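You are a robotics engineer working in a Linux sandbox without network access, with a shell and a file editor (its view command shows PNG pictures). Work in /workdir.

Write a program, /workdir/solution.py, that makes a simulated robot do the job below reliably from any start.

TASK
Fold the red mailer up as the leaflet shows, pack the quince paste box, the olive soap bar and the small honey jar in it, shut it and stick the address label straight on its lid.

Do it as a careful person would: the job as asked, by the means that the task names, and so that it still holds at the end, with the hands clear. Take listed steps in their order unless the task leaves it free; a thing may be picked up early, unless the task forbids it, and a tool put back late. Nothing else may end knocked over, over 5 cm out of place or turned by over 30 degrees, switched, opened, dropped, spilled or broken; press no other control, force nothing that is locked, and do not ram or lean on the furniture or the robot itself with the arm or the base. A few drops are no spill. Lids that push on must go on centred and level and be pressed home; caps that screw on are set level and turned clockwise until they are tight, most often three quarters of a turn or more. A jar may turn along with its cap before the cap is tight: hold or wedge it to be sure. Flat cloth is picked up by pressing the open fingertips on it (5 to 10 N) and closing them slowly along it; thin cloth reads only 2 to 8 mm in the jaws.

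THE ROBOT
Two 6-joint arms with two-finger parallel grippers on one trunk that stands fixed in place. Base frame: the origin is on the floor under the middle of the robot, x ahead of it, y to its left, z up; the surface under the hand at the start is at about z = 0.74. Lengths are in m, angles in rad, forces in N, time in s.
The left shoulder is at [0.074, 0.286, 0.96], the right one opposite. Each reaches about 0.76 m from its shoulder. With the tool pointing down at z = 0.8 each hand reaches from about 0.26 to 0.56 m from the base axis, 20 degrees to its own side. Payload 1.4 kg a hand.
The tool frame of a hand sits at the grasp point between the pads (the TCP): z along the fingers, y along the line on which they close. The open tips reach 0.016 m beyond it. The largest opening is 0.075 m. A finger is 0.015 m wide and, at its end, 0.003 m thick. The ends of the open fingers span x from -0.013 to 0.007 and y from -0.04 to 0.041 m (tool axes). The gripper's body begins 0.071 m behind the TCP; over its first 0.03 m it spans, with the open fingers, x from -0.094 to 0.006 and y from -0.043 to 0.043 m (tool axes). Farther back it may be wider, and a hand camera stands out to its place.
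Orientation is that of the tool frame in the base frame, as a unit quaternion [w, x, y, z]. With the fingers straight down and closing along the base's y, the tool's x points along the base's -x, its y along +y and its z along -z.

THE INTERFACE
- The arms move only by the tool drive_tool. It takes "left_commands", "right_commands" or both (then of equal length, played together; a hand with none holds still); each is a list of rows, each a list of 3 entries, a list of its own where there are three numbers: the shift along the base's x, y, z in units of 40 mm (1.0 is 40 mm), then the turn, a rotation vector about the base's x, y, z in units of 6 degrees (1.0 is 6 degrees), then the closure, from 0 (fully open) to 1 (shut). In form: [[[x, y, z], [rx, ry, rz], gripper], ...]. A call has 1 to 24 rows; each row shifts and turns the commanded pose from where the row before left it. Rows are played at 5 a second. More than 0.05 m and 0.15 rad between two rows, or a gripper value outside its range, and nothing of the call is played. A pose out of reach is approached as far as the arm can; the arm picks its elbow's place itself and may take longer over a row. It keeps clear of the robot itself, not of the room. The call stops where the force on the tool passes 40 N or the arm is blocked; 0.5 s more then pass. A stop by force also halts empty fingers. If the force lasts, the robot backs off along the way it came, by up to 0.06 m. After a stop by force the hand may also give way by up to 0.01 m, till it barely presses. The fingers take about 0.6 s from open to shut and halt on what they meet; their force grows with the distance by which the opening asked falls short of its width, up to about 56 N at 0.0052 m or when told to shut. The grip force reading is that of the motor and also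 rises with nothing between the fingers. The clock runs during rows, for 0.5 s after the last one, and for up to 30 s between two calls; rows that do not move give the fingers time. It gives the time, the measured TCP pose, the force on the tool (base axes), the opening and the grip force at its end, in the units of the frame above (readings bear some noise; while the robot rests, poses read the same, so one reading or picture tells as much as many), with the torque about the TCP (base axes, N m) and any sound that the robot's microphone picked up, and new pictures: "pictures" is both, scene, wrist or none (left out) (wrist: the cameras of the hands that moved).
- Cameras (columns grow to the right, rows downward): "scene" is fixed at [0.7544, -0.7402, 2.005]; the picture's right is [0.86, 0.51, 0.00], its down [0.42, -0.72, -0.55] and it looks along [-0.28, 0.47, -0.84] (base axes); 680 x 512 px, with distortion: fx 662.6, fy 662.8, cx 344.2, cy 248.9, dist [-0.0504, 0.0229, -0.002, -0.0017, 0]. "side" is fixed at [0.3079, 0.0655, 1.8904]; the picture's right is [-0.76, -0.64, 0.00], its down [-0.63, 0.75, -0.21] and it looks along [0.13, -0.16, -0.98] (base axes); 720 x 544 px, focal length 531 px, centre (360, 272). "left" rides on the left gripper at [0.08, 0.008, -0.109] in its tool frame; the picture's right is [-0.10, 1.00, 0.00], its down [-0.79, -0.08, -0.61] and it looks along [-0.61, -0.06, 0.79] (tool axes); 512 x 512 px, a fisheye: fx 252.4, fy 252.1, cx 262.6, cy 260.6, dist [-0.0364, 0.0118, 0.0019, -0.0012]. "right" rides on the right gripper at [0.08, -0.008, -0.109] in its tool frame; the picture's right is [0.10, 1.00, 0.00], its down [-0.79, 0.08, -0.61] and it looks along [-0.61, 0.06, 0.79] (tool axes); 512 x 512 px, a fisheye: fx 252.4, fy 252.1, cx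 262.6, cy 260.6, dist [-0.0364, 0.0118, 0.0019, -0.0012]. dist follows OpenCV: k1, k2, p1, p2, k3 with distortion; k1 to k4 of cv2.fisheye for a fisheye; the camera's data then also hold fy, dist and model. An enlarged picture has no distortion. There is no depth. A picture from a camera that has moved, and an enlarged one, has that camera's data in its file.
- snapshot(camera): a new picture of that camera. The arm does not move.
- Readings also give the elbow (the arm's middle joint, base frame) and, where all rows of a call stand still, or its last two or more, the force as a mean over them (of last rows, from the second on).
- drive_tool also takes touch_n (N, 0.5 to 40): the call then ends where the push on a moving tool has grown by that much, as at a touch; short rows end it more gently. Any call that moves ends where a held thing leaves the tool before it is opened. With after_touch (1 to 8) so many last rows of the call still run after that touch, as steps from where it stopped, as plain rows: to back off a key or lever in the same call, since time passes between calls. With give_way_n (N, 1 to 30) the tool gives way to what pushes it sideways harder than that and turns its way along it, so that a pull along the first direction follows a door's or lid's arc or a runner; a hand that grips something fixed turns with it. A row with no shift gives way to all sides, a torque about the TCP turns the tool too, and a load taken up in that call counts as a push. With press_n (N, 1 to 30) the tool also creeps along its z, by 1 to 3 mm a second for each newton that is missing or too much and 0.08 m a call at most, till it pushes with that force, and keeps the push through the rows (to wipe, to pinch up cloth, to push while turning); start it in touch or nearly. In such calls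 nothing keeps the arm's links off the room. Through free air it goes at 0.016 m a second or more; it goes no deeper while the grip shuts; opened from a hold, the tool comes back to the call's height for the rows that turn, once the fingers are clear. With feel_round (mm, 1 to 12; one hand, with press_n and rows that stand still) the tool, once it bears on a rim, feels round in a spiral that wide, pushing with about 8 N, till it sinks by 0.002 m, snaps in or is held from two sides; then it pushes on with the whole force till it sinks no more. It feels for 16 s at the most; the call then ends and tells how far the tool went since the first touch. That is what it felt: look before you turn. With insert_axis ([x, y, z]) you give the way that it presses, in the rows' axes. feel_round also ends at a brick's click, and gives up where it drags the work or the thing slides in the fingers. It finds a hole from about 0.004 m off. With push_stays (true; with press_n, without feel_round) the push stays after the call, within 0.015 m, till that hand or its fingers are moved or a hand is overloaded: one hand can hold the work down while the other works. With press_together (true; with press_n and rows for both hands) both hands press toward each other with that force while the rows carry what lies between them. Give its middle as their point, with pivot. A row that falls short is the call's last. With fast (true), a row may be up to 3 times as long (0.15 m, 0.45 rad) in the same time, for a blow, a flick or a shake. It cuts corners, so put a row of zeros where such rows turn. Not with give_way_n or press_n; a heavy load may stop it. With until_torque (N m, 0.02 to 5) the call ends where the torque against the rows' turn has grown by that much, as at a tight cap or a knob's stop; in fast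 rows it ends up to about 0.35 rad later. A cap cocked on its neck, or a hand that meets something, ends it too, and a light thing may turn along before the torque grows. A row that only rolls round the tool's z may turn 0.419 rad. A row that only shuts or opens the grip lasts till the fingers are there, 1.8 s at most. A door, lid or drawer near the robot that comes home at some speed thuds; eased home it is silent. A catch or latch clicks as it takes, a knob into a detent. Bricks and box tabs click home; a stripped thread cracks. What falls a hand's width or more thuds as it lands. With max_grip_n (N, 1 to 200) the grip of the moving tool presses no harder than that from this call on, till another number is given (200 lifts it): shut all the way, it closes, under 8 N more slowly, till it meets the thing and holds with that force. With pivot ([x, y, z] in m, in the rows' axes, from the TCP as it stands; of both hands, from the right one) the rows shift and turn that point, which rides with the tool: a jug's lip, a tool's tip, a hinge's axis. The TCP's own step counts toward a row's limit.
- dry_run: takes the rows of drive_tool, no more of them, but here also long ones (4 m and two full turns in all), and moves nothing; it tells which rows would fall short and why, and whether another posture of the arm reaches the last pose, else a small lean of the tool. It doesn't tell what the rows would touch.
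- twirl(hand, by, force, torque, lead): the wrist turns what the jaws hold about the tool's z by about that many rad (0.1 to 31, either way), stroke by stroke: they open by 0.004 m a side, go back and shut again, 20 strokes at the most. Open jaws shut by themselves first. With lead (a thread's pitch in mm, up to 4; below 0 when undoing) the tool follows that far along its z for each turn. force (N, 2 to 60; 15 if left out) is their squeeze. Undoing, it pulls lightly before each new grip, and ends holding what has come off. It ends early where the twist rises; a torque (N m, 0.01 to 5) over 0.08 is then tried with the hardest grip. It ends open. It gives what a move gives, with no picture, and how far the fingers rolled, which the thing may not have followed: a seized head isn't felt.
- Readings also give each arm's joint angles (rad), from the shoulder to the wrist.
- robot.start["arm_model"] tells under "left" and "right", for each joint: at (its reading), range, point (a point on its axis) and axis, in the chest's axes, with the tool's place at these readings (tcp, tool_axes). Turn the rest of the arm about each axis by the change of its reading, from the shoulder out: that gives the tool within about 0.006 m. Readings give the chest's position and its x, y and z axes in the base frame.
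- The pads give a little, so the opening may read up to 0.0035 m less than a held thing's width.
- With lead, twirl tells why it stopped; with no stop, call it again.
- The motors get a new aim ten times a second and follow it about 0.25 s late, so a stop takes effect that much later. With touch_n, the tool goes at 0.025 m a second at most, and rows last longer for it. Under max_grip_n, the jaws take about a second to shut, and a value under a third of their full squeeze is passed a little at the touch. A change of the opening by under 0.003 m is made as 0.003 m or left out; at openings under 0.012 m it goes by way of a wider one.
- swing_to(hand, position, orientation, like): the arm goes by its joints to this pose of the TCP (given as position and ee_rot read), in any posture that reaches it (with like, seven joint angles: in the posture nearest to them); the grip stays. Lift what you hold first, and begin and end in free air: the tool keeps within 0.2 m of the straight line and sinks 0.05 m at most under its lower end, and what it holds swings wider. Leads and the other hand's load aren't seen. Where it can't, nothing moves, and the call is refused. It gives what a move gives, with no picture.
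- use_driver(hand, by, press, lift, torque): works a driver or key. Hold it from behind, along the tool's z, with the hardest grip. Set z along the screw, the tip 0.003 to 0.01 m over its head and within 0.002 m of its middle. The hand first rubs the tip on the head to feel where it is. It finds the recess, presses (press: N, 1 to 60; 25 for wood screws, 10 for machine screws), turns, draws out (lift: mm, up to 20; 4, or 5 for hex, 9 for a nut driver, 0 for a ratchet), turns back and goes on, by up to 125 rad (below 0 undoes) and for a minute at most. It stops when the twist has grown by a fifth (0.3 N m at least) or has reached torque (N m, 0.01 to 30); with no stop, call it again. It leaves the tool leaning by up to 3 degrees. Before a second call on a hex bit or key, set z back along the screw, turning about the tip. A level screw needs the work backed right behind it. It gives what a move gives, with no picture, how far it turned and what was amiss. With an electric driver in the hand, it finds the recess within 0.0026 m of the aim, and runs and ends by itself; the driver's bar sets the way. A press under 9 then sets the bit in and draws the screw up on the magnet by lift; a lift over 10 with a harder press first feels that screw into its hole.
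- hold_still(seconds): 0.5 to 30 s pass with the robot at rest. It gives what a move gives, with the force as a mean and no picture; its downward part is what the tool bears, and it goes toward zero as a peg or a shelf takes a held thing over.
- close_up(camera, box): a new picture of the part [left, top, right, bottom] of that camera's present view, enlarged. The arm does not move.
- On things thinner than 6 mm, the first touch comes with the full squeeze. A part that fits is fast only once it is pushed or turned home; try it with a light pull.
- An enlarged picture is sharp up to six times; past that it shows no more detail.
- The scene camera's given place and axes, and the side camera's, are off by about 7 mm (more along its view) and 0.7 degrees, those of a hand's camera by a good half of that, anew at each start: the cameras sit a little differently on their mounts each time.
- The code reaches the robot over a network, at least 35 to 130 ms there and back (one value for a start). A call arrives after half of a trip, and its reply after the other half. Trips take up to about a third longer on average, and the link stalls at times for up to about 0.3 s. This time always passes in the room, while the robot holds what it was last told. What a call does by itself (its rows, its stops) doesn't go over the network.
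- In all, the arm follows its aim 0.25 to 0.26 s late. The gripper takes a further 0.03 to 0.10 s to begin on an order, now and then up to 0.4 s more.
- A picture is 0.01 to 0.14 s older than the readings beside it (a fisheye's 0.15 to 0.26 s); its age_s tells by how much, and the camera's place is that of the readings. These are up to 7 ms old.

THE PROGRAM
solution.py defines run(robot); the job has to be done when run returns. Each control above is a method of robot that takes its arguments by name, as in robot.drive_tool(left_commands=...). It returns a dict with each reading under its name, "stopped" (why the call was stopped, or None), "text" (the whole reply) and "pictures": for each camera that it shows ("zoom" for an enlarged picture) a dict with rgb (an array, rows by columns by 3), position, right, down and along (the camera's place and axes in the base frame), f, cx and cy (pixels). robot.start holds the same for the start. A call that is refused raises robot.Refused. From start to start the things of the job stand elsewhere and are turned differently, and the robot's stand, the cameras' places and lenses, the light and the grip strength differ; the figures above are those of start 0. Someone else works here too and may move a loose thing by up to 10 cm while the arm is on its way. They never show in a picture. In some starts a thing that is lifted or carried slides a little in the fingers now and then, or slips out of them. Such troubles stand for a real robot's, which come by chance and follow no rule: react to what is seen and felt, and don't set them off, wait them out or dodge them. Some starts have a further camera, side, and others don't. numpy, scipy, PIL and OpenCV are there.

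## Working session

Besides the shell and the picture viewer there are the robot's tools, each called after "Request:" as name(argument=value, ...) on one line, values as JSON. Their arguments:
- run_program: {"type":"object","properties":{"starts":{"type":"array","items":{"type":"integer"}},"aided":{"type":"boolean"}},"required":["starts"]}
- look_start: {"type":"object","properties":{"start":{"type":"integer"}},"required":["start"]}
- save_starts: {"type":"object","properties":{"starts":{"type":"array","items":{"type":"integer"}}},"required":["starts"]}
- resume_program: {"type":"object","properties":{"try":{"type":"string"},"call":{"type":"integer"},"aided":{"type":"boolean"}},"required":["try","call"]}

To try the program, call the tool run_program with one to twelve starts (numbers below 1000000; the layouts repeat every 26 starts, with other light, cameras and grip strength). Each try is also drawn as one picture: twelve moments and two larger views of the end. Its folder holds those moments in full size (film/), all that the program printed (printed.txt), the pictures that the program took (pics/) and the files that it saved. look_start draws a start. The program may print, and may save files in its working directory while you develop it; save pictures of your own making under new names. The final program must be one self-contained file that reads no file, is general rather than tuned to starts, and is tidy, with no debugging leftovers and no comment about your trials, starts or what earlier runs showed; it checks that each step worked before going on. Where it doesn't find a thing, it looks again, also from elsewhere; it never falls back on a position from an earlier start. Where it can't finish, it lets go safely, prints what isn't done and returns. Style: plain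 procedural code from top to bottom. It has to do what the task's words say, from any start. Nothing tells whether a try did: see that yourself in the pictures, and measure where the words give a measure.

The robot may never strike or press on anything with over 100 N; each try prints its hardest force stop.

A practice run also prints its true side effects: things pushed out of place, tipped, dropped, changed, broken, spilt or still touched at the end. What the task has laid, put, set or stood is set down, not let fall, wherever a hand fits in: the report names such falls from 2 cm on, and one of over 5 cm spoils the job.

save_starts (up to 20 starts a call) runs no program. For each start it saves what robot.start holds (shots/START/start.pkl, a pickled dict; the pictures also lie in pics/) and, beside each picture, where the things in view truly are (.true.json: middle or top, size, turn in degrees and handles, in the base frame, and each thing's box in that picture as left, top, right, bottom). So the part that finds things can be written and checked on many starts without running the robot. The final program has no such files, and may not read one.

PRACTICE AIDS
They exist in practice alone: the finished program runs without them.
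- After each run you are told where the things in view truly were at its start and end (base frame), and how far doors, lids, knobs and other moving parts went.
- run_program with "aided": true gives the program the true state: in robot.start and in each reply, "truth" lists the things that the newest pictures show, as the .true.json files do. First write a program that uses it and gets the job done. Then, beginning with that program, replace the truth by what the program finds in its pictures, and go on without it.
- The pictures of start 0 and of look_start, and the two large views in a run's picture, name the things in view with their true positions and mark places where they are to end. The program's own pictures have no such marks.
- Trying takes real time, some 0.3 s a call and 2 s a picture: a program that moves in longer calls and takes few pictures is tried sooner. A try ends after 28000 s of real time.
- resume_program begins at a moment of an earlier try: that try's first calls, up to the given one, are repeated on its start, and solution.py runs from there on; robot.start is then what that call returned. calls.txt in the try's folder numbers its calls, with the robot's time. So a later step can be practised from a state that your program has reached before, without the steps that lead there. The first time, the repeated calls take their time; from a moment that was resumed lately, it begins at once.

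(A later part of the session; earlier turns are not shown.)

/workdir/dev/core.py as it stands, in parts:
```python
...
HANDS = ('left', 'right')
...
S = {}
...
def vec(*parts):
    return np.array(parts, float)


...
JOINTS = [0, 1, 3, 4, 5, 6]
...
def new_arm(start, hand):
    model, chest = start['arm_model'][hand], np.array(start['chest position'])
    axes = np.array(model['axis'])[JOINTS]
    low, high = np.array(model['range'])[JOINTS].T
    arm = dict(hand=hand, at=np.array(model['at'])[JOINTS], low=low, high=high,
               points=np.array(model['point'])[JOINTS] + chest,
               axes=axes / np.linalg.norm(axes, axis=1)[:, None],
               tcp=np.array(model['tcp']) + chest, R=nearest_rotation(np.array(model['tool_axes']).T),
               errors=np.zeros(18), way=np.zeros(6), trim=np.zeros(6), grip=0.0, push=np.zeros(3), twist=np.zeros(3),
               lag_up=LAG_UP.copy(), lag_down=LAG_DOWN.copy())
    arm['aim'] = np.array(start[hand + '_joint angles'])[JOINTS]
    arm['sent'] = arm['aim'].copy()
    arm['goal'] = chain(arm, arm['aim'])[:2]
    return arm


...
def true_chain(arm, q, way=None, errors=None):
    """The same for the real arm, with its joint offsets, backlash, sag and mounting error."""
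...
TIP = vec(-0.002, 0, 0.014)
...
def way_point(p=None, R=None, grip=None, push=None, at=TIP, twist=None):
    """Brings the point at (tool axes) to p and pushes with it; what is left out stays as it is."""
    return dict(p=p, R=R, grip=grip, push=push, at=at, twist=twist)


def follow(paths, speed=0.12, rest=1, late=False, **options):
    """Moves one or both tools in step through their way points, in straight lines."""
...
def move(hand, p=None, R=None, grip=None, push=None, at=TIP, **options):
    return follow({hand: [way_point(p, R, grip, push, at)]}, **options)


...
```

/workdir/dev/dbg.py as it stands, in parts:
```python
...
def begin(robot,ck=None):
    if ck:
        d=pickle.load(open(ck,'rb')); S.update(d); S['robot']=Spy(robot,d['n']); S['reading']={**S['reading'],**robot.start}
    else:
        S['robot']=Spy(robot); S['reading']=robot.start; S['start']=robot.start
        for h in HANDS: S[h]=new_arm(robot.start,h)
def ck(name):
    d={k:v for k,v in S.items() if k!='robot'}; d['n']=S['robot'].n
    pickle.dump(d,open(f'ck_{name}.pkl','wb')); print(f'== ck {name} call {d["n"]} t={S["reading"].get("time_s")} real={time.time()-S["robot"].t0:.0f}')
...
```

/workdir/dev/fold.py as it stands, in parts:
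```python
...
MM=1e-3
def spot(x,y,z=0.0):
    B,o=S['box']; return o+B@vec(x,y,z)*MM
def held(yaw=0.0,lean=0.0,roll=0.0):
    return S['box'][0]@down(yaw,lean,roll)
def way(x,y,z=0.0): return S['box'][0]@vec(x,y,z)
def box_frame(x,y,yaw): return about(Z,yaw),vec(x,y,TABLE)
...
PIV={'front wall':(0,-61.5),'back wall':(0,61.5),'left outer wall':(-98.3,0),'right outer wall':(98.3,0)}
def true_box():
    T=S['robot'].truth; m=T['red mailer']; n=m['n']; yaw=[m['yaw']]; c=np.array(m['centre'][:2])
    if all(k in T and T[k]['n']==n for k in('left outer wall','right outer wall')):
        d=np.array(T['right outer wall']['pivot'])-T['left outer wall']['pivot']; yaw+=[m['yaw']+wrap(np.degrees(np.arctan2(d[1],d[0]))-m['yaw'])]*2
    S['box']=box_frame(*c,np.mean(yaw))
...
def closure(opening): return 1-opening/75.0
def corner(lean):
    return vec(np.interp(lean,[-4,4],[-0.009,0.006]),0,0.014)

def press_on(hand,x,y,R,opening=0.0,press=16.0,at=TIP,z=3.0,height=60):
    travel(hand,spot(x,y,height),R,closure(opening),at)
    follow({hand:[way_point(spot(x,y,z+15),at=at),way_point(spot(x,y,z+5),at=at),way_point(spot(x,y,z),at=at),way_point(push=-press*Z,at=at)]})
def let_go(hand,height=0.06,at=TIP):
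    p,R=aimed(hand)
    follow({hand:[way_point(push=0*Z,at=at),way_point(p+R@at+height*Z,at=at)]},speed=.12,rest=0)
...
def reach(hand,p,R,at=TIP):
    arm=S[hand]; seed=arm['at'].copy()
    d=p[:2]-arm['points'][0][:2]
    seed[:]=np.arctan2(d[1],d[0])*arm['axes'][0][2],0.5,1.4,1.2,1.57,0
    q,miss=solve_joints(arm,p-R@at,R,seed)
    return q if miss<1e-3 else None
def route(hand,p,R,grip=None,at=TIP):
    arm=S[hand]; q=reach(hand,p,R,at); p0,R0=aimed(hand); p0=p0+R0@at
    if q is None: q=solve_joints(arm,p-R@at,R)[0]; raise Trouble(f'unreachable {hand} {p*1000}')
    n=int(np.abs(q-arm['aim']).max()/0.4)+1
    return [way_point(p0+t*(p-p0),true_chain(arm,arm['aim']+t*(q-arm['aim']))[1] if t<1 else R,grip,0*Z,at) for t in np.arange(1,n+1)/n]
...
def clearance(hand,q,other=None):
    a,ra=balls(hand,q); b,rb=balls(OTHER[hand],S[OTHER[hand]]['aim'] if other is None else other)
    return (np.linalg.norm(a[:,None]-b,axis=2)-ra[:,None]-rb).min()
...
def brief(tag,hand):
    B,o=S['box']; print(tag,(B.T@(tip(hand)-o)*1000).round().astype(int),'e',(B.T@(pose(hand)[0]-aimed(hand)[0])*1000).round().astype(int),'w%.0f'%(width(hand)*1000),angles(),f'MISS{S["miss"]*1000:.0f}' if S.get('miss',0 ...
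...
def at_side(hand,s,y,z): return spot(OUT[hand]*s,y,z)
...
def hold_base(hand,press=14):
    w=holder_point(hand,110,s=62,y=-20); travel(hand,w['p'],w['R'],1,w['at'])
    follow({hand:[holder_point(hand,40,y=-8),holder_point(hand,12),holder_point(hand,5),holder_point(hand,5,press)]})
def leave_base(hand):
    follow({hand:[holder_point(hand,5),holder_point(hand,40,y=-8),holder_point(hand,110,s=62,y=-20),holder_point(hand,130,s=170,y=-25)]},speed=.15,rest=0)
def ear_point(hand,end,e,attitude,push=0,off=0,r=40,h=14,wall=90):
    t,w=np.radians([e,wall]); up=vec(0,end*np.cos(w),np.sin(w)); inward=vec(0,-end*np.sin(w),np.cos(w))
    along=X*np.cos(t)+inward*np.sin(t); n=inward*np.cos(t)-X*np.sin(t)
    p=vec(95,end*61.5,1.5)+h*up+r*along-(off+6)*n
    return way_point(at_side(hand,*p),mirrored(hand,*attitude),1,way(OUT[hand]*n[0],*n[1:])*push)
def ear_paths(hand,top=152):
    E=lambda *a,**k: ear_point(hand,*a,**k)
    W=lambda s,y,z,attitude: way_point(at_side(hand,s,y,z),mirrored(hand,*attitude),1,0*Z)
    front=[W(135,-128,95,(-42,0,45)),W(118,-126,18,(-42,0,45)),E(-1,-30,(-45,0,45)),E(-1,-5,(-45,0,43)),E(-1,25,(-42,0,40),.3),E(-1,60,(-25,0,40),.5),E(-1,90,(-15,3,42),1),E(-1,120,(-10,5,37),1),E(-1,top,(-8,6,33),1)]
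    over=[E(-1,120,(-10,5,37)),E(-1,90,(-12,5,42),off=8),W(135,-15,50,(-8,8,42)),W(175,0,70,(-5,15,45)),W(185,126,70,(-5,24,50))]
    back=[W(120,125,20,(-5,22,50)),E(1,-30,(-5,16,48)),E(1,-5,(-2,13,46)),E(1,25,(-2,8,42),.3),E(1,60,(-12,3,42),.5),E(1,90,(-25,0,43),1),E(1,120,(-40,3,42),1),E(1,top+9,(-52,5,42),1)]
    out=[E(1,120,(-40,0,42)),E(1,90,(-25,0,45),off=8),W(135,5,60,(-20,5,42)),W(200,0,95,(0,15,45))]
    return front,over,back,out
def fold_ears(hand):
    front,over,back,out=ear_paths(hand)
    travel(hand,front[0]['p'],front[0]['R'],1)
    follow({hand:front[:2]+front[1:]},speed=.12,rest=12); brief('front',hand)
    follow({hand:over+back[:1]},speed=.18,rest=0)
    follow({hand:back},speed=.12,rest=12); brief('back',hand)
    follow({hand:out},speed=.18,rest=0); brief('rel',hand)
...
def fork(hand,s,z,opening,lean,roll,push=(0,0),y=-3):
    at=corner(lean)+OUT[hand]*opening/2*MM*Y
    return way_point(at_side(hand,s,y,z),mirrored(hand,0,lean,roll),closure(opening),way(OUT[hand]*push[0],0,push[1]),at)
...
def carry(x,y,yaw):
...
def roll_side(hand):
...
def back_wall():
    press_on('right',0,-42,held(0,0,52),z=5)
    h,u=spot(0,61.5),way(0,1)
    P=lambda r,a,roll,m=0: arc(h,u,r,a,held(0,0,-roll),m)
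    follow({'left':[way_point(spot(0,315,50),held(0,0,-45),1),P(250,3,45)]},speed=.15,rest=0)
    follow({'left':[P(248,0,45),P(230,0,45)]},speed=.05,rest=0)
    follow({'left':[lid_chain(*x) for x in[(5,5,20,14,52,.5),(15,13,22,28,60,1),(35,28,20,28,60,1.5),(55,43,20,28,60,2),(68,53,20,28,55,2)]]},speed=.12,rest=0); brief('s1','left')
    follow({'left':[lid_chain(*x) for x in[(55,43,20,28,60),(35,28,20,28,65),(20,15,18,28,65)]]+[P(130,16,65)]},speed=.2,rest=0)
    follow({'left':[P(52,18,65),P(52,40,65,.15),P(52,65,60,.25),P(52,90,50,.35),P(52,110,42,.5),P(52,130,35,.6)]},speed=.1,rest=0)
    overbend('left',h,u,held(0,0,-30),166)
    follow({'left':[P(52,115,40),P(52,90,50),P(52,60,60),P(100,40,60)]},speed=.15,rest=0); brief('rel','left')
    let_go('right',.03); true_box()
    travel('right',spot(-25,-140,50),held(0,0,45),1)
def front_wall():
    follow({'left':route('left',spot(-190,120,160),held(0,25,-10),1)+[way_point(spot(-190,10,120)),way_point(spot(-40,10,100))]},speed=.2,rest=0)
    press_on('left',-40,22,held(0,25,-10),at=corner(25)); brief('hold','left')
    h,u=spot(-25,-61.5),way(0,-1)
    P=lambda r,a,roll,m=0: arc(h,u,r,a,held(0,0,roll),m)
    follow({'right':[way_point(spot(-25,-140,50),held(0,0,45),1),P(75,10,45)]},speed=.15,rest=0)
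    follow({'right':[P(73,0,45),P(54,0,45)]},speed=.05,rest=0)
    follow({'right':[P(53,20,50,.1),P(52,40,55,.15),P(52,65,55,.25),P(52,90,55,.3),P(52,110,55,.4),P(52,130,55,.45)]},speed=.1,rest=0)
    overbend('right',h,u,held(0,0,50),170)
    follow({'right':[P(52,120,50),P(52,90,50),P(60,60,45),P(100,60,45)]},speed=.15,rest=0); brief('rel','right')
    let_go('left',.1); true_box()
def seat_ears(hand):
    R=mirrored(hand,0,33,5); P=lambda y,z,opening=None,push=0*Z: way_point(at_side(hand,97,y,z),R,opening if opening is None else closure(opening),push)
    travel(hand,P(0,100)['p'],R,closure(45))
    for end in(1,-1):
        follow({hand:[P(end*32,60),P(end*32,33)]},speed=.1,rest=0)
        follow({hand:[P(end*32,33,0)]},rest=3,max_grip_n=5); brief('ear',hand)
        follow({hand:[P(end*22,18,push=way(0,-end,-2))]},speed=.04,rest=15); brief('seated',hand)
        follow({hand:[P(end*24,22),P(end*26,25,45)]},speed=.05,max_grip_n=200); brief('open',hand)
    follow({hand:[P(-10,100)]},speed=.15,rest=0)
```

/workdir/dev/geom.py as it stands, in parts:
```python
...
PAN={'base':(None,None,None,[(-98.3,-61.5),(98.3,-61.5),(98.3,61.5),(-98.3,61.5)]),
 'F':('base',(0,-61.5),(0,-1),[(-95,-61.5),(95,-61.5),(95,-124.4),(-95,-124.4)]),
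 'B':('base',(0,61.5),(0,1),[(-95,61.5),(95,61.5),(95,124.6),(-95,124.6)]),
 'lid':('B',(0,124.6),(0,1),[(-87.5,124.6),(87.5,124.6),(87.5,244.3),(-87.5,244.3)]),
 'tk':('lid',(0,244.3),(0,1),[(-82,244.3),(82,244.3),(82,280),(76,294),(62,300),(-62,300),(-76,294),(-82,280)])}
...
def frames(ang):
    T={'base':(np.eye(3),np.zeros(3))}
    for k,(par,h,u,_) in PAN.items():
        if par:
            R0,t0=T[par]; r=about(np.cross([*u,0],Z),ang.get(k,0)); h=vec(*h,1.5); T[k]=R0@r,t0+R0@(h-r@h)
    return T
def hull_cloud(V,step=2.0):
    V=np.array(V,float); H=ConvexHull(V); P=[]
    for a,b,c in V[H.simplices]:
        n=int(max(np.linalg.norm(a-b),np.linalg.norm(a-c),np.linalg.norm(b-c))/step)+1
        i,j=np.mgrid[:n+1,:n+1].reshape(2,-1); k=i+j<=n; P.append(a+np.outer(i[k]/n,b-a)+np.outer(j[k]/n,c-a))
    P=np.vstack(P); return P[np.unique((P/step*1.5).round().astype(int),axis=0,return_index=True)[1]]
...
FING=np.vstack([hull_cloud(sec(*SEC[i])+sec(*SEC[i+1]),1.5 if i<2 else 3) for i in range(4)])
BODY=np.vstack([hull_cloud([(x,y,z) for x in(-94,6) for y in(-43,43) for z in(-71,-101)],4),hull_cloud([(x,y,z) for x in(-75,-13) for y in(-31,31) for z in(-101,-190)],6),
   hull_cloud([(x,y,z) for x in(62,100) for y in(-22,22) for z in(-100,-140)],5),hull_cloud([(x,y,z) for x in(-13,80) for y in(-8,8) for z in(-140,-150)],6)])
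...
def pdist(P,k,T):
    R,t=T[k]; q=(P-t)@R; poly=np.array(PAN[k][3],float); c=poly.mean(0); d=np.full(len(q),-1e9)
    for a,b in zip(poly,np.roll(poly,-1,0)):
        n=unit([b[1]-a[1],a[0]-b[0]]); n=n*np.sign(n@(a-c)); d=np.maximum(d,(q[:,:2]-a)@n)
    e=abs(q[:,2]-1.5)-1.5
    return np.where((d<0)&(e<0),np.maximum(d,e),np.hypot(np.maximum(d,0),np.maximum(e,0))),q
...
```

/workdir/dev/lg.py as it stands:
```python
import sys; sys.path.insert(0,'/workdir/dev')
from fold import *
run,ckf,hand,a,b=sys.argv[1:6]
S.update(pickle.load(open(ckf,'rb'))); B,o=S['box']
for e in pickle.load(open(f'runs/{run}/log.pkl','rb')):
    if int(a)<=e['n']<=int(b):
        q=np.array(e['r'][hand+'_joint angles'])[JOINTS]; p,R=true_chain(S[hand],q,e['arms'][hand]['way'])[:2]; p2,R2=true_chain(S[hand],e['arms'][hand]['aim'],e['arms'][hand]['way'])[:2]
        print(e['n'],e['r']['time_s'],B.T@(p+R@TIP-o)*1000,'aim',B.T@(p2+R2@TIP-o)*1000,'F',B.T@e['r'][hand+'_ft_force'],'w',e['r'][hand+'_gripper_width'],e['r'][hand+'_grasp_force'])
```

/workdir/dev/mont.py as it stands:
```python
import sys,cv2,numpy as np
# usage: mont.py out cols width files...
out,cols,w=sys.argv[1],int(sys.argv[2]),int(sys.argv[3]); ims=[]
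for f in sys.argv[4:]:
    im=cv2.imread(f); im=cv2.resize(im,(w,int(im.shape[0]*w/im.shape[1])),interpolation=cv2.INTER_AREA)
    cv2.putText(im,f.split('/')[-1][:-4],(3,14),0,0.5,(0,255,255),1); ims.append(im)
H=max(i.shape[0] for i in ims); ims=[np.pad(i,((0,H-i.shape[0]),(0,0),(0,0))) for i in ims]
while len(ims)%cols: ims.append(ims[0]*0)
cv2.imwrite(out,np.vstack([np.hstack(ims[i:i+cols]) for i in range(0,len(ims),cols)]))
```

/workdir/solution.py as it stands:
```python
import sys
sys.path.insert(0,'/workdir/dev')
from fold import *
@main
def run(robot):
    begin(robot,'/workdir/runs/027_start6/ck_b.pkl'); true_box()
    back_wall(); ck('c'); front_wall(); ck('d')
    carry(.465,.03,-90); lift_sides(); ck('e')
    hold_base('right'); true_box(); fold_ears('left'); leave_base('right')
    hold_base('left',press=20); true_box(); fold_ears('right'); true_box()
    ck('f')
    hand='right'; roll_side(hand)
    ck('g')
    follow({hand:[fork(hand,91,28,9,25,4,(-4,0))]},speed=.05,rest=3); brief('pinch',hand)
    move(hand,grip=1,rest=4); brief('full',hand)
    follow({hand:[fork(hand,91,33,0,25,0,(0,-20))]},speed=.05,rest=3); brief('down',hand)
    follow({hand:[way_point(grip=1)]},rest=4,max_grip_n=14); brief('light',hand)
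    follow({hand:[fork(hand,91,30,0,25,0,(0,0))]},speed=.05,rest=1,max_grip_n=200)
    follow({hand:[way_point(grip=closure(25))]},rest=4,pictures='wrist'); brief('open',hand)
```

Request:
resume_program(try="027_start6", call=57, aided=true)

```text
start 6: the program ran to its end; ended at 187 s after 31 calls; force stops 0; side effects: none; picture: runs/049_start6/film.png
truly, at the start (base frame, m): red mailer middle [0.38, -0.051, 0.741], turned -84.0 degrees; quince paste box middle [0.555, 0.309, 0.749], turned 170.0 degrees; red mailer inside top [0.384, -0.051, 0.743], turned -84.0 degrees; olive soap bar middle [0.338, 0.341, 0.749], turned 68.0 degrees; small honey jar middle [0.404, -0.472, 0.759], turned -104.0 degrees; address label middle [0.532, -0.446, 0.815], turned -114.0 degrees; red mailer left front ear middle [0.276, 0.062, 0.741], turned to -0.0 degrees (shut 90.0, open 0.0); red mailer right inner wall middle [0.4, -0.249, 0.741], turned to 0.0 degrees (shut 90.0, open 0.0); red mailer right wall top middle [0.397, -0.215, 0.741], turned to 0.0 degrees (shut 90.0, open 0.0); red mailer right outer wall middle [0.393, -0.18, 0.741], turned to 0.0 degrees (shut 90.0, open 0.0); red mailer right front ear middle [0.301, -0.182, 0.741], turned to -0.0 degrees (shut 90.0, open 0.0); red mailer left outer wall middle [0.367, 0.078, 0.741], turned to 0.0 degrees (shut 90.0, open 0.0); red mailer left wall top middle [0.363, 0.113, 0.741], turned to 0.0 degrees (shut 90.0, open 0.0); red mailer left inner wall middle [0.36, 0.147, 0.741], turned to 0.0 degrees (shut 90.0, open 0.0); red mailer front wall middle [0.288, -0.06, 0.741], turned to 0.0 degrees (shut 90.0, open 0.0); red mailer right back ear middle [0.484, -0.163, 0.741],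 turned to 0.0 degrees (shut 90.0, open 0.0)
truly, at the end (base frame, m): red mailer middle [0.478, -0.1, 0.742], turned -20.0 degrees; quince paste box middle [0.555, 0.309, 0.749], turned 170.0 degrees; red mailer inside top [0.479, -0.096, 0.744], turned -20.0 degrees; olive soap bar middle [0.338, 0.341, 0.749], turned 68.0 degrees; small honey jar middle [0.404, -0.472, 0.759], turned -104.0 degrees; address label middle [0.532, -0.446, 0.815], turned -114.0 degrees; red mailer left lid wing middle [0.407, 0.027, 0.861], turned to -1.5 degrees (shut 90.0, open 0.0); red mailer left back ear middle [0.394, 0.017, 0.769], turned to -28.1 degrees (shut 90.0, open 0.0); red mailer left outer wall middle [0.356, -0.054, 0.742], turned to 0.3 degrees (shut 90.0, open 0.0); red mailer left wall top middle [0.324, -0.042, 0.742], turned to 1.2 degrees (shut 90.0, open 0.0); red mailer left inner wall middle [0.291, -0.03, 0.743], turned to 0.9 degrees (shut 90.0, open 0.0); red mailer lid middle [0.51, -0.012, 0.861], turned to -8.5 degrees (shut 90.0, open 0.0); red mailer left front ear middle [0.332, -0.142, 0.749], turned to -0.1 degrees (shut 90.0, open 0.0); red mailer back wall middle [0.501, -0.036, 0.773], turned to 79.1 degrees (shut 90.0, open 0.0); red mailer tuck flap middle [0.518, 0.009, 0.945], turned to 13.4 degrees (shut 90.0, open 0.0); red mailer front wall middle [0.446, -0.185, 0.75], turned to 14.7 degrees (shut 90.0, open 0.0)
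truly, parts that move: red mailer left front ear turns from 90 (shut) to 0 (open) degrees: -0 at the start, -0.1 to -0 on the way, -0.1 at the end; red mailer right inner wall turns from 90 (shut) to 0 (open) degrees: 0 at the start, 0 to 0 on the way, 0 at the end; red mailer right wall top turns from 90 (shut) to 0 (open) degrees: 0 at the start, 0 to 0 on the way, 0 at the end; red mailer right outer wall turns from 90 (shut) to 0 (open) degrees: 0 at the start, 0 to 0 on the way, 0 at the end; red mailer right front ear turns from 90 (shut) to 0 (open) degrees: -0 at the start, -0.1 to -0 on the way, -0.1 at the end; red mailer left outer wall turns from 90 (shut) to 0 (open) degrees: 0 at the start, 0 to 0.5 on the way, 0.3 at the end; red mailer left wall top turns from 90 (shut) to 0 (open) degrees: 0 at the start, 0 to 1.2 on the way, 1.2 at the end; red mailer left inner wall turns from 90 (shut) to 0 (open) degrees: 0 at the start, 0 to 0.9 on the way, 0.9 at the end
s1 [ -6   2 183] e [-6 -3  0] w0 F=16 B=101 lid=10 tk=19 box[402, -54, 741] y-2 t0 
  bend 160 155 F=16 B=152 lb=-45 rb=-45 lid=-6 tk=12 
  bend 168 162 F=16 B=159 lb=-71 rb=-71 lid=-17 tk=13 
  bend 170 163 F=16 B=160 lb=-74 rb=-74 lid=-18 tk=13 
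  bend 172 164 F=16 B=160 lb=-76 rb=-76 lid=-19 tk=13 
  bend 174 164 F=16 B=161 lb=-77 rb=-77 lid=-20 tk=13 
  bend 175 165 F=16 B=161 lb=-78 rb=-78 lid=-20 tk=13 
rel [  7 142  59] e [ 6  1 -4] w0 F=16 B=97 lb=-43 rb=-43 lid=-7 box[402, -54, 741] y-2 t0 
== ck c call 73 t=156.1 real=48
hold [-41  27   5] e [-8  4 -2] w0 F=16 B=88 lb=-43 lid=-7 box[483, -60, 742] y-15 t0 
  bend 164 186 F=16 B=88 lb=-43 lid=-7 
  bend 164 -173 F=16 B=88 lb=-43 lid=-7 
  bend 195 -171 F=16 B=88 lb=-43 lid=-7 
  bend 195 -172 F=16 B=88 lb=-43 lid=-7 
  bend 195 -172 F=16 B=88 lb=-43 lid=-7 
  bend 195 -172 F=16 B=88 lb=-43 lid=-7 
rel [ -22 -114   82] e [ 3  1 -3] w0 F=15 B=78 lb=-23 LT=1 LI=1 lid=-9 lw=-2 box[481, -109, 742] y-18 t1 
== ck d call 87 t=184.5 real=83
  File "solution.py", line 8, in run
    carry(.465,.03,-90); lift_sides(); ck('e')
    ~~~~~^^^^^^^^^^^^^^
  File "/workdir/dev/fold.py", line 180, in carry
    travel('left',spot(0,-61.5,100),held(0,15),closure(40)); follow({'left':[way_point(spot(0,-61.5,33))]},speed=.1); settle('left')
    ~~~~~~^^^^^^^^^^^^^^^^^^^^^^^^^^^^^^^^^^^^^^^^^^^^^^^^^
 Trouble('unreachable left [ 457.  -157.8  840. ]')
```

```bash
cd /workdir; cat > dev/dry.py <<'E'
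"""offline dry run: plays step functions on an ideal robot and reports clearances to the panels"""
import sys; sys.path.insert(0,'/workdir/dev')
import core, fold, geom, pickle
from fold import *
from geom import frames, pdist, PAN
F2=geom.FING[::5]; B2=geom.BODY[::3]
WR=np.vstack([geom.hull_cloud([(-44+35*np.cos(a),35*np.sin(a),z) for a in np.arange(8)*np.pi/4 for z in(-190,-230)],12)])
ANG={}; LIM=[15]; SKIP=set(); rec={h:[] for h in HANDS}; _order=core.order
def order(arm,goal,push,twist):
    q=_order(arm,goal,push,twist); rec[arm['hand']].append((arm['aim'].copy(),S['miss'])); S['miss']=0; return q
def send(orders,grips,**o):
    B,org=S['box']; T=frames(ANG); import traceback; fr=[f for f in traceback.extract_stack()[:-1] if f.name not in('follow','move','travel','<module>')]
    tag=f'{fr[-1].name}:{fr[-1].lineno}' if fr else 'top'
    for h in orders:
        arm=S[h]; worst={}; n=len(rec[h])
        for i,(q,miss) in enumerate(rec[h]):
            p,R=true_chain(arm,q)[:2]; w=75*(1-grips[h][min(i,len(grips[h])-1)])
            C=np.vstack([F2+[0,w/2,0],F2*[1,-1,1]-[0,w/2,0],B2,WR]); P=((C*MM@R.T+p-org)@B)/MM
            vals={k:pdist(P,k,T)[0] for k in PAN if k not in SKIP and k!='base'}; vals={k:(d.min(),C[d.argmin()]) for k,d in vals.items()}
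            cam=p+R@vec(.08,0,-.115)
            vals['arms']=(clearance(h,q)/MM-8,None); vals['miss']=(LIM[0]-(miss>1e-3)*(LIM[0]+miss/MM),None)
            if cam[2]<.94: vals['cam']=(cam[0]/MM-195,None)
            for k,(d,c) in vals.items():
                if d<LIM[0] and d<worst.get(k,(99,))[0]: worst[k]=d,i,c
        print(f'{tag} {h[0]} n{n}',' '.join(f"{k}={d:.0f}#{i}"+('' if c is None else '@'+','.join(str(int(x)) for x in c)) for k,(d,i,c) in worst.items()))
        rec[h].clear(); arm['sent']=orders[h][-1]; arm['grip']=grips[h][-1]
        q=np.zeros(7); q[JOINTS]=arm['aim']; S['reading'][h+'_joint angles']=q
core.order=order; core.send=send
for name in('true_box','brief','settle','sb'): setattr(fold,name,lambda *a,**k:None)
fold.angles=lambda:''
def setup(x,y,yaw,start=6):
    st=pickle.load(open(f'/workdir/shots/{start}/start.pkl','rb')); S['reading']=dict(st); S['miss']=0
    for h in HANDS: S[h]=new_arm(st,h)
    S['box']=box_frame(x,y,yaw)
def put(hand,p,R,grip=1,at=TIP):
    arm=S[hand]; q=reach(hand,p,R,at); arm.update(aim=q,sent=q,goal=(p-R@at,R),grip=grip); r=np.zeros(7); r[JOINTS]=q; S['reading'][hand+'_joint angles']=r
def state(**a): ANG.update(a)
E
python3 - <<'E'
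s=open('/workdir/dev/fold.py').read()
s=s.replace("follow({'left':route('left',spot(-190,120,160),held(0,25,-10),1)+[way_point(spot(-190,10,120)),way_point(spot(-40,10,100))]},speed=.2,rest=0)",
"follow({'left':[way_point(spot(-40,200,110),held(0,10,-45)),way_point(spot(-150,170,210),held(0,25,-10)),way_point(spot(-150,0,210),held(0,25,10)),way_point(spot(-50,0,110))]},speed=.22,rest=0)")
s=s.replace("press_on('left',-40,22,held(0,25,-10),at=corner(25))","press_on('left',-50,22,held(0,25,10),at=corner(25))")
s=s.replace("h,u=spot(-25,-61.5),way(0,-1)","h,u=spot(25,-61.5),way(0,-1)").replace("spot(-25,-140,50)","spot(25,-140,50)")
s=s.replace("let_go('left',.1); true_box()","follow({'left':[way_point(push=0*Z),way_point(spot(-50,10,30)),way_point(spot(-50,-10,110))]},speed=.15,rest=0); true_box()")
open('/workdir/dev/fold.py','w').write(s)
E
cat > dev/d1.py <<'E'
from dry import *
for B,lid in((100,-5),(85,-20)):
    setup(.40,.02,0); state(F=16,B=B,lid=lid,tk=15,lb=-43,rb=-43)
    put('left',spot(0,142,59),held(0,0,-60)); put('right',spot(25,-140,50),held(0,0,45))
    SKIP.add('F'); front_wall(); SKIP.clear()
    state(F=97,lf=-43,rf=-43); carry(.46,.12,-90)
    print()
E
cd dev; python3 d1.py
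```

```text
front_wall:225 l n14 tk=-1#13@-45,43,-94 lid=14#13@0,43,-71
press_on:23 l n2 lid=-1#1@-60,37,-71 tk=-1#1@-45,31,-143 lw=-1#1@-3,37,-101
press_on:24 l n7 lid=-1#1@-24,40,-71 tk=-1#0@-94,43,-94 lw=-1#0@6,39,-94
front_wall:229 r n3 
front_wall:230 r n3 
front_wall:231 r n10 
overbend:209 r n2 
  bend 164 164 
overbend:209 r n1 
  bend 168 168 
overbend:209 r n1 
  bend 169 169 
overbend:209 r n1 
  bend 170 170 
overbend:209 r n1 
  bend 170 170 
overbend:209 r n1 
  bend 170 170 
front_wall:233 r n7 
front_wall:234 l n7 lid=-1#0@-90,43,-75 tk=6#5@-94,43,-101 lw=-0#0@6,39,-86
stow:119 r n6 
carry:180 l n2 
carry:180 l n4 F=11#2@-6,20,0
carry:181 l n1 F=-1#0@0,4,8
carry:185 l n18 rf=-1#7@-14,7,-6 F=-1#17@0,4,8
carry:186 l n1 F=6#0@-11,15,-15
carry:186 l n4 F=5#0@-10,15,6
stow:119 l n9 

front_wall:225 l n14 
press_on:23 l n2 
press_on:24 l n7 
front_wall:229 r n3 
front_wall:230 r n3 
front_wall:231 r n10 
overbend:209 r n2 
  bend 164 164 
overbend:209 r n1 
  bend 168 168 
overbend:209 r n1 
  bend 169 169 
overbend:209 r n1 
  bend 170 170 
overbend:209 r n1 
  bend 170 170 
overbend:209 r n1 
  bend 170 170 
front_wall:233 r n7 
front_wall:234 l n7 
stow:119 r n6 
carry:180 l n2 
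carry:180 l n4 F=11#2@-6,20,0
carry:181 l n1 F=-1#0@0,4,8
carry:185 l n18 rf=-1#7@-14,7,-6 F=-1#17@0,4,8
carry:186 l n1 F=6#0@-11,15,-15
carry:186 l n4 F=5#0@-10,15,6
stow:119 l n9 
```

```bash
cd /workdir; python3 - <<'E'
s=open('/workdir/dev/fold.py').read()
s=s.replace("way_point(spot(-150,0,210),held(0,25,10)),way_point(spot(-50,0,110))]},speed=.22,rest=0)","way_point(spot(-150,-25,210),held(0,25,10)),way_point(spot(-50,-20,70))]},speed=.22,rest=0)")
s=s.replace("press_on('left',-50,22,held(0,25,10),at=corner(25))","press_on('left',-50,20,held(0,25,12),at=corner(25),height=30)")
s=s.replace("way_point(spot(-50,10,30)),way_point(spot(-50,-10,110))]","way_point(spot(-50,10,25)),way_point(spot(-50,-10,110))]")
open('/workdir/dev/fold.py','w').write(s)
E
cd dev; python3 d1.py | grep -v bend | head -12; cd ..; sed -i "s#runs/027_start6/ck_b.pkl#runs/049_start6/ck_c.pkl#; s#back_wall(); ck('c'); ##" solution.py
```

```text
front_wall:225 l n15 cam=1#13
press_on:23 l n2 lid=-1#1@0,43,-71 tk=7#1@-94,43,-101 lw=-1#1@6,43,-77
press_on:24 l n6 lid=-0#0@0,43,-71 tk=14#0@-71,31,-180 lw=0#0@6,43,-77
front_wall:229 r n3 
front_wall:230 r n3 
front_wall:231 r n10 
front_wall:233 r n7 
front_wall:234 l n7 lid=-1#0@0,43,-71 lw=0#0@6,43,-77 tk=11#5@-94,43,-101
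stow:119 r n6 
carry:180 l n2 
carry:180 l n4 F=11#2@-6,20,0
carry:181 l n1 F=-1#0@0,4,8
```

Request:
resume_program(try="049_start6", call=73, aided=true)

```text
start 6: the program ran to its end; ended at 357 s after 88 calls; force stops 0; side effects: fp box is still touched; fp box right side is still touched; fp box right roll is still touched; fp box right inner is still touched; fp box front is still touched; picture: runs/050_start6/film.png
truly, at the start (base frame, m): red mailer middle [0.38, -0.051, 0.741], turned -84.0 degrees; quince paste box middle [0.555, 0.309, 0.749], turned 170.0 degrees; red mailer inside top [0.384, -0.051, 0.743], turned -84.0 degrees; olive soap bar middle [0.338, 0.341, 0.749], turned 68.0 degrees; small honey jar middle [0.404, -0.472, 0.759], turned -104.0 degrees; address label middle [0.532, -0.446, 0.815], turned -114.0 degrees; red mailer left front ear middle [0.276, 0.062, 0.741], turned to -0.0 degrees (shut 90.0, open 0.0); red mailer right inner wall middle [0.4, -0.249, 0.741], turned to 0.0 degrees (shut 90.0, open 0.0); red mailer right wall top middle [0.397, -0.215, 0.741], turned to 0.0 degrees (shut 90.0, open 0.0); red mailer right outer wall middle [0.393, -0.18, 0.741], turned to 0.0 degrees (shut 90.0, open 0.0); red mailer right front ear middle [0.301, -0.182, 0.741], turned to -0.0 degrees (shut 90.0, open 0.0); red mailer left outer wall middle [0.367, 0.078, 0.741], turned to 0.0 degrees (shut 90.0, open 0.0); red mailer left wall top middle [0.363, 0.113, 0.741], turned to 0.0 degrees (shut 90.0, open 0.0); red mailer left inner wall middle [0.36, 0.147, 0.741], turned to 0.0 degrees (shut 90.0, open 0.0); red mailer front wall middle [0.288, -0.06, 0.741], turned to 0.0 degrees (shut 90.0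, open 0.0); red mailer right back ear middle [0.484, -0.163, 0.741], turned to 0.0 degrees (shut 90.0, open 0.0)
truly, at the end (base frame, m): red mailer middle [0.504, 0.031, 0.743], turned -86.0 degrees; quince paste box middle [0.555, 0.309, 0.749], turned 170.0 degrees; red mailer inside top [0.508, 0.031, 0.745], turned -86.0 degrees; olive soap bar middle [0.338, 0.341, 0.749], turned 68.0 degrees; small honey jar middle [0.404, -0.472, 0.759], turned -104.0 degrees; address label middle [0.532, -0.446, 0.815], turned -114.0 degrees; red mailer right wall top middle [0.509, -0.067, 0.81], turned to 14.1 degrees (shut 90.0, open 0.0); red mailer right inner wall middle [0.508, -0.04, 0.796], turned to 109.3 degrees (shut 90.0, open 0.0); red mailer right outer wall middle [0.51, -0.067, 0.775], turned to 89.7 degrees (shut 90.0, open 0.0); red mailer left front ear middle [0.451, 0.12, 0.779], turned to 94.6 degrees (shut 90.0, open 0.0); red mailer right front ear middle [0.465, -0.067, 0.779], turned to 89.6 degrees (shut 90.0, open 0.0); red mailer front wall middle [0.432, 0.026, 0.771], turned to 71.6 degrees (shut 90.0, open 0.0); red mailer left outer wall middle [0.494, 0.161, 0.744], turned to 0.6 degrees (shut 90.0, open 0.0); red mailer right back ear middle [0.598, -0.08, 0.77], turned to -35.0 degrees (shut 90.0, open 0.0); red mailer left back ear middle [0.543, 0.144, 0.781], turned to 58.3 degrees (shut 90.0, open 0.0); red mailer left wall top middle [0.492, 0.195, 0.744], turned to 0.1 degrees (shut 90.0, open 0.0)
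truly, parts that move: red mailer left front ear turns from 90 (shut) to 0 (open) degrees: -0 at the start, -78 to 167.3 on the way, 94.6 at the end; red mailer right inner wall turns from 90 (shut) to 0 (open) degrees: 0 at the start, 0 to 109.9 on the way, 109.3 at the end; red mailer right wall top turns from 90 (shut) to 0 (open) degrees: 0 at the start, 0 to 40.2 on the way, 14.1 at the end; red mailer right outer wall turns from 90 (shut) to 0 (open) degrees: 0 at the start, -0.1 to 93 on the way, 89.7 at the end; red mailer right front ear turns from 90 (shut) to 0 (open) degrees: -0 at the start, -78 to 172 on the way, 89.6 at the end; red mailer left outer wall turns from 90 (shut) to 0 (open) degrees: 0 at the start, -0.1 to 0.7 on the way, 0.6 at the end; red mailer left wall top turns from 90 (shut) to 0 (open) degrees: 0 at the start, 0 to 9.1 on the way, 0.1 at the end; red mailer left inner wall turns from 90 (shut) to 0 (open) degrees: 0 at the start, 0 to 32.7 on the way, 13.1 at the end
=13 RT=7 RI=36 box[465, 18, 742] y-90 t0 
== ck e call 124 t=250.5 real=107
front [-59 -41  14] e [ 3 -3 -2] w0 F=86 B=85 lf=167 rf=-44 lb=-41 rb=-43 box[467, 21, 741] y-91 t0 
back [-65  30   6] e [ -6 -12  -9] w0 F=86 B=82 lf=112 rf=-44 lb=107 rb=-42 box[478, 13, 741] y-97 t0 
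rel [-203    9   97] e [-2  9  2] w0 F=86 B=82 lf=95 rf=-44 rb=-42 LI=13 box[478, 13, 741] y-97 t0 
front [ 57 -32  20] e [-6  5  4] w0 F=66 B=82 lf=95 rf=172 lb=58 LO=1 RI=15 box[494, 22, 742] y-91 t0 
back [57 50 23] e [-2  7  7] w0 F=66 B=82 lf=95 rf=101 lb=58 rb=-42 LO=1 box[494, 22, 742] y-91 t0 
rel [201   5  95] e [1 5 0] w0 F=66 B=82 lf=95 rf=98 lb=58 LO=1 RI=15 box[494, 22, 742] y-91 t0 
== ck f call 143 t=311.0 real=186
lift [121   3 111] e [-5 -1  4] w0 F=66 lf=95 rf=98 lb=58 LO=1 RO=67 RT=8 RI=26 box[494, 22, 742] y-91 t0 
curl [-2. -3. -3.] [144   1  80] e [-2 -3 -3] w64 F=66 lf=95 rf=98 lb=58 rb=-42 LO=1 RO=70 RT=6 RI=23 box[494, 22, 742] y-91 t0 
curl [ 4. -3. -9.] [112   0  73] e [  3  -6 -10] w64 F=66 lf=95 rf=98 lb=58 rb=-44 LO=1 RO=85 RT=8 RI=25 box[494, 22, 742] y-91 t0 
curl [ 2. -1. -5.] [86  2 69] e [  4  -6 -13] w64 F=67 lf=95 rf=98 lb=58 rb=-47 LO=1 RO=88 RT=24 RI=36 box[494, 22, 742] y-91 t1 
curl [3. 0. 1.] [82  4 67] e [  6  -5 -10] w61 F=67 lf=95 rf=98 lb=58 rb=-47 LO=1 RO=89 RT=37 RI=37 box[495, 22, 742] y-91 t1 
curl [-0.  1.  6.] [77  5 62] e [ 4 -4 -5] w54 F=67 lf=95 rf=97 lb=58 rb=-47 LO=1 RO=89 RT=40 RI=53 box[495, 23, 742] y-91 t1 
curl [-6.  2. 14.] [74  6 60] e [-1 -3  6] w44 F=67 B=77 lf=95 rf=99 lb=58 rb=-46 LO=1 RO=93 RT=17 RI=89 box[495, 23, 743] y-91 t1 
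curl [-10.   6.  23.] [77 11 58] e [-9  3 24] w37 F=68 B=75 lf=95 rf=90 lb=58 rb=-38 LO=1 RO=90 RT=9 RI=106 box[498, 25, 743] y-89 t1 
curl [-21.  15.  28.] [71 20 59] e [-26  16  42] w32 F=68 lf=95 rf=90 lb=58 rb=-19 LO=1 RO=90 RT=7 RI=108 box[505, 30, 743] y-85 t1 
== ck g call 155 t=337.6 real=226
pinch [73 21 59] e [-21  16  27] w32 F=68 lf=95 rf=90 lb=58 rb=-24 LO=1 RO=90 RT=8 RI=109 box[504, 30, 743] y-86 t2 
full [74 19 58] e [-20  14  26] w31 F=69 B=71 lf=95 rf=90 lb=58 rb=-34 LO=1 RO=90 RT=9 RI=110 box[504, 30, 744] y-86 t3 
down [79 16 51] e [-11  11  14] w30 F=70 B=74 lf=95 rf=90 lb=58 rb=-34 LO=1 RO=90 RT=12 RI=110 box[504, 31, 743] y-86 t1 
light [77 15 51] e [-13  10  15] w32 F=70 B=74 lf=95 rf=93 lb=58 rb=-34 LO=1 RO=91 RT=14 RI=105 box[504, 31, 743] y-86 t1 
open [76 19 58] e [-14  14  24] w30 F=72 lf=95 rf=90 lb=58 rb=-35 LO=1 RO=90 RT=14 RI=109 box[504, 31, 743] y-86 t2
```

```bash
cd /workdir; head -16 runs/050_start6/printed.txt | cut -c1-160; python3 dev/mont.py pics/m.png 3 520 runs/050_start6/film/0[4-9]*.png; ls runs/050_start6/film; sed -n 125,143p runs/050_start6/calls.txt | tr '\n' ';'; python3 dev/lg.py 050_start6 runs/050_start6/ck_e.pkl left 127 134
```

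```text
hold [-47  20   5] e [-4  0 -1] w0 F=16 B=97 lb=-43 lid=-7 box[402, -54, 741] y-2 t0 
  bend 164 159 F=150 B=96 lf=-36 rf=-36 lb=-43 lid=-7 
  bend 172 169 F=160 B=96 lf=-76 rf=-76 lb=-43 lid=-7 
  bend 172 169 F=161 B=96 lf=-77 rf=-77 lb=-43 lid=-7 
  bend 173 170 F=161 B=96 lf=-78 rf=-78 lb=-43 lid=-7 
  bend 173 170 F=161 B=96 lf=-78 rf=-78 lb=-43 lid=-7 
  bend 174 170 F=161 B=96 lf=-78 rf=-78 lb=-43 lid=-7 
rel [  28 -112   85] e [ 3  3 -1] w0 F=96 B=96 lf=-44 rf=-44 lb=-43 lid=-7 box[405, -49, 741] y0 t0 
== ck d call 87 t=184.7 real=35
pinch [ -6 -57  30] e [-6  4 -3] w3 F=89 B=93 lf=-44 rf=-44 lb=-43 lid=-7 box[405, -42, 742] y0 t0 
turned [  2 -61  35] e [2 0 2] w3 F=88 B=85 lf=-44 rf=-44 lb=-41 LO=1 lid=-8 box[464, 22, 745] y-90 t2 
rolled [-181    1   23] e [ 5 -1 -4] w63 F=88 B=85 lf=-44 lb=-41 LT=9 LI=33 lid=-7 box[464, 22, 742] y-90 t0 
  !! call 110 stopped stopped in row 9 (left hand): the held thing left the tool; the commanded pose is now the measured one
rolled [184  -4  23] e [-2 -6 -4] w62 lf=-44 rf=-44 rb=-43 LI=13 RT=7 RI=36 box[465, 18, 742] y-90 t0 
== ck e call 124 t=250.5 real=107
front [-59 -41  14] e [ 3 -3 -2] w0 F=86 B=85 lf=167 rf=-44 lb=-41 rb=-43 box[467, 21, 741] y-91 t0 
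00_117s.png
01_132s.png
02_149s.png
03_161s.png
04_182s.png
05_203s.png
06_227s.png
07_253s.png
08_284s.png
09_301s.png
10_335s.png
11_357s.png
125 252.6 s drive_tool;126 255.2 s drive_tool;127 257.1 s drive_tool;128 262.6 s drive_tool;129 264.5 s drive_tool;130 267.8 s drive_tool;131 273.4 s drive_tool;132 275.4 s drive_tool;133 278.2 s drive_tool;134 281.3 s drive_tool;135 283.9 s drive_tool;136 287.0 s drive_tool;137 289.8 s drive_tool;138 295.3 s drive_tool;139 297.3 s drive_tool;140 300.6 s drive_tool;141 306.2 s drive_tool;142 308.1 s drive_tool;143 311.0 s drive_tool;127 257.1 [-137.  -136.8   89.9] aim [-135. -128.   95.] F [-1.3  5.7 -3.3] w 0.0 40.9
128 262.6 [-59.1 -40.8  13.5] aim [-62.5 -37.4  15.5] F [ 0.4  6.8 -3.9] w 0.0 41.3
129 264.5 [-59.  -40.8  13.6] aim [-62.5 -37.4  15.5] F [ 1.2  7.4 -4. ] w 0.0 41.1
130 267.8 [-121.9  128.9   25. ] aim [-120.  125.   20.] F [-1.7 -7.6  4.3] w 0.0 40.9
131 273.4 [-65.5  29.8   6.3] aim [-59.1  42.8  15.5] F [-4.7 -7.1  5. ] w 0.0 40.4
132 275.4 [-65.5  30.    5.8] aim [-59.1  42.8  15.5] F [-4.1 -6.3  4.7] w 0.0 40.7
133 278.2 [-202.7    9.1   96.5] aim [-200.    0.   95.] F [ 1.8 -4.4 -0.4] w 0.0 40.6
134 281.3 [-201.7    2.4   96.6] aim [-200.    0.   95.] F [ 1.8 -4.8  0.3] w 0.0 41.0
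```

```bash
cd /workdir; python3 - <<'E'
s=open('dev/fold.py').read()
s=s.replace("off=0,r=40,h=14,wall=90):","off=0,r=37,h=25,wall=86):")
s=s.replace("def ear_paths(hand,top=152):","def ear_paths(hand,top=150):")
s=s.replace("W(118,-126,18,","W(118,-126,27,").replace("back=[W(120,125,20,","back=[W(120,125,28,")
s=s.replace("follow({hand:[P(end*32,33,0)]},rest=3,max_grip_n=5)","follow({hand:[P(end*32,33,0)]},rest=3,max_grip_n=6)")
s=s.replace("P(end*22,18,push=way(0,-end,-2))]},speed=.04,rest=15)","P(end*25,19,push=way(0,-end,-4))]},speed=.04,rest=10)")
s=s.replace("follow({hand:[P(end*24,22),P(end*26,25,45)]},speed=.05,max_grip_n=200)","follow({hand:[P(end*25,19,45,way(0,-end,-1))]},speed=.05,rest=2,max_grip_n=200)")
s=s.replace("at_side(hand,97,y,z),R,opening","at_side(hand,95,y,z),R,opening")
open('dev/fold.py','w').write(s)
E
cat > solution.py <<'E'
import sys
sys.path.insert(0,'/workdir/dev')
from fold import *
@main
def run(robot):
    begin(robot,'/workdir/runs/050_start6/ck_e.pkl'); true_box()
    hold_base('right',press=20); true_box(); fold_ears('left'); leave_base('right'); true_box()
    hold_base('left',press=20); true_box(); fold_ears('right'); true_box()
    hand='right'; seat_ears(hand); true_box(); ck('f')
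    roll_side(hand)
    ck('g')
    follow({hand:[fork(hand,91,28,9,25,4,(-4,0))]},speed=.05,rest=3); brief('pinch',hand)
    move(hand,grip=1,rest=4); brief('full',hand)
    follow({hand:[fork(hand,91,33,0,25,0,(0,-20))]},speed=.05,rest=3); brief('down',hand)
    follow({hand:[way_point(grip=1)]},rest=4,max_grip_n=14); brief('light',hand)
    follow({hand:[fork(hand,91,30,0,25,0,(0,0))]},speed=.05,rest=1,max_grip_n=200)
    follow({hand:[way_point(grip=closure(25))]},rest=4,pictures='wrist'); brief('open',hand)
E
```

```text
(no output)
```

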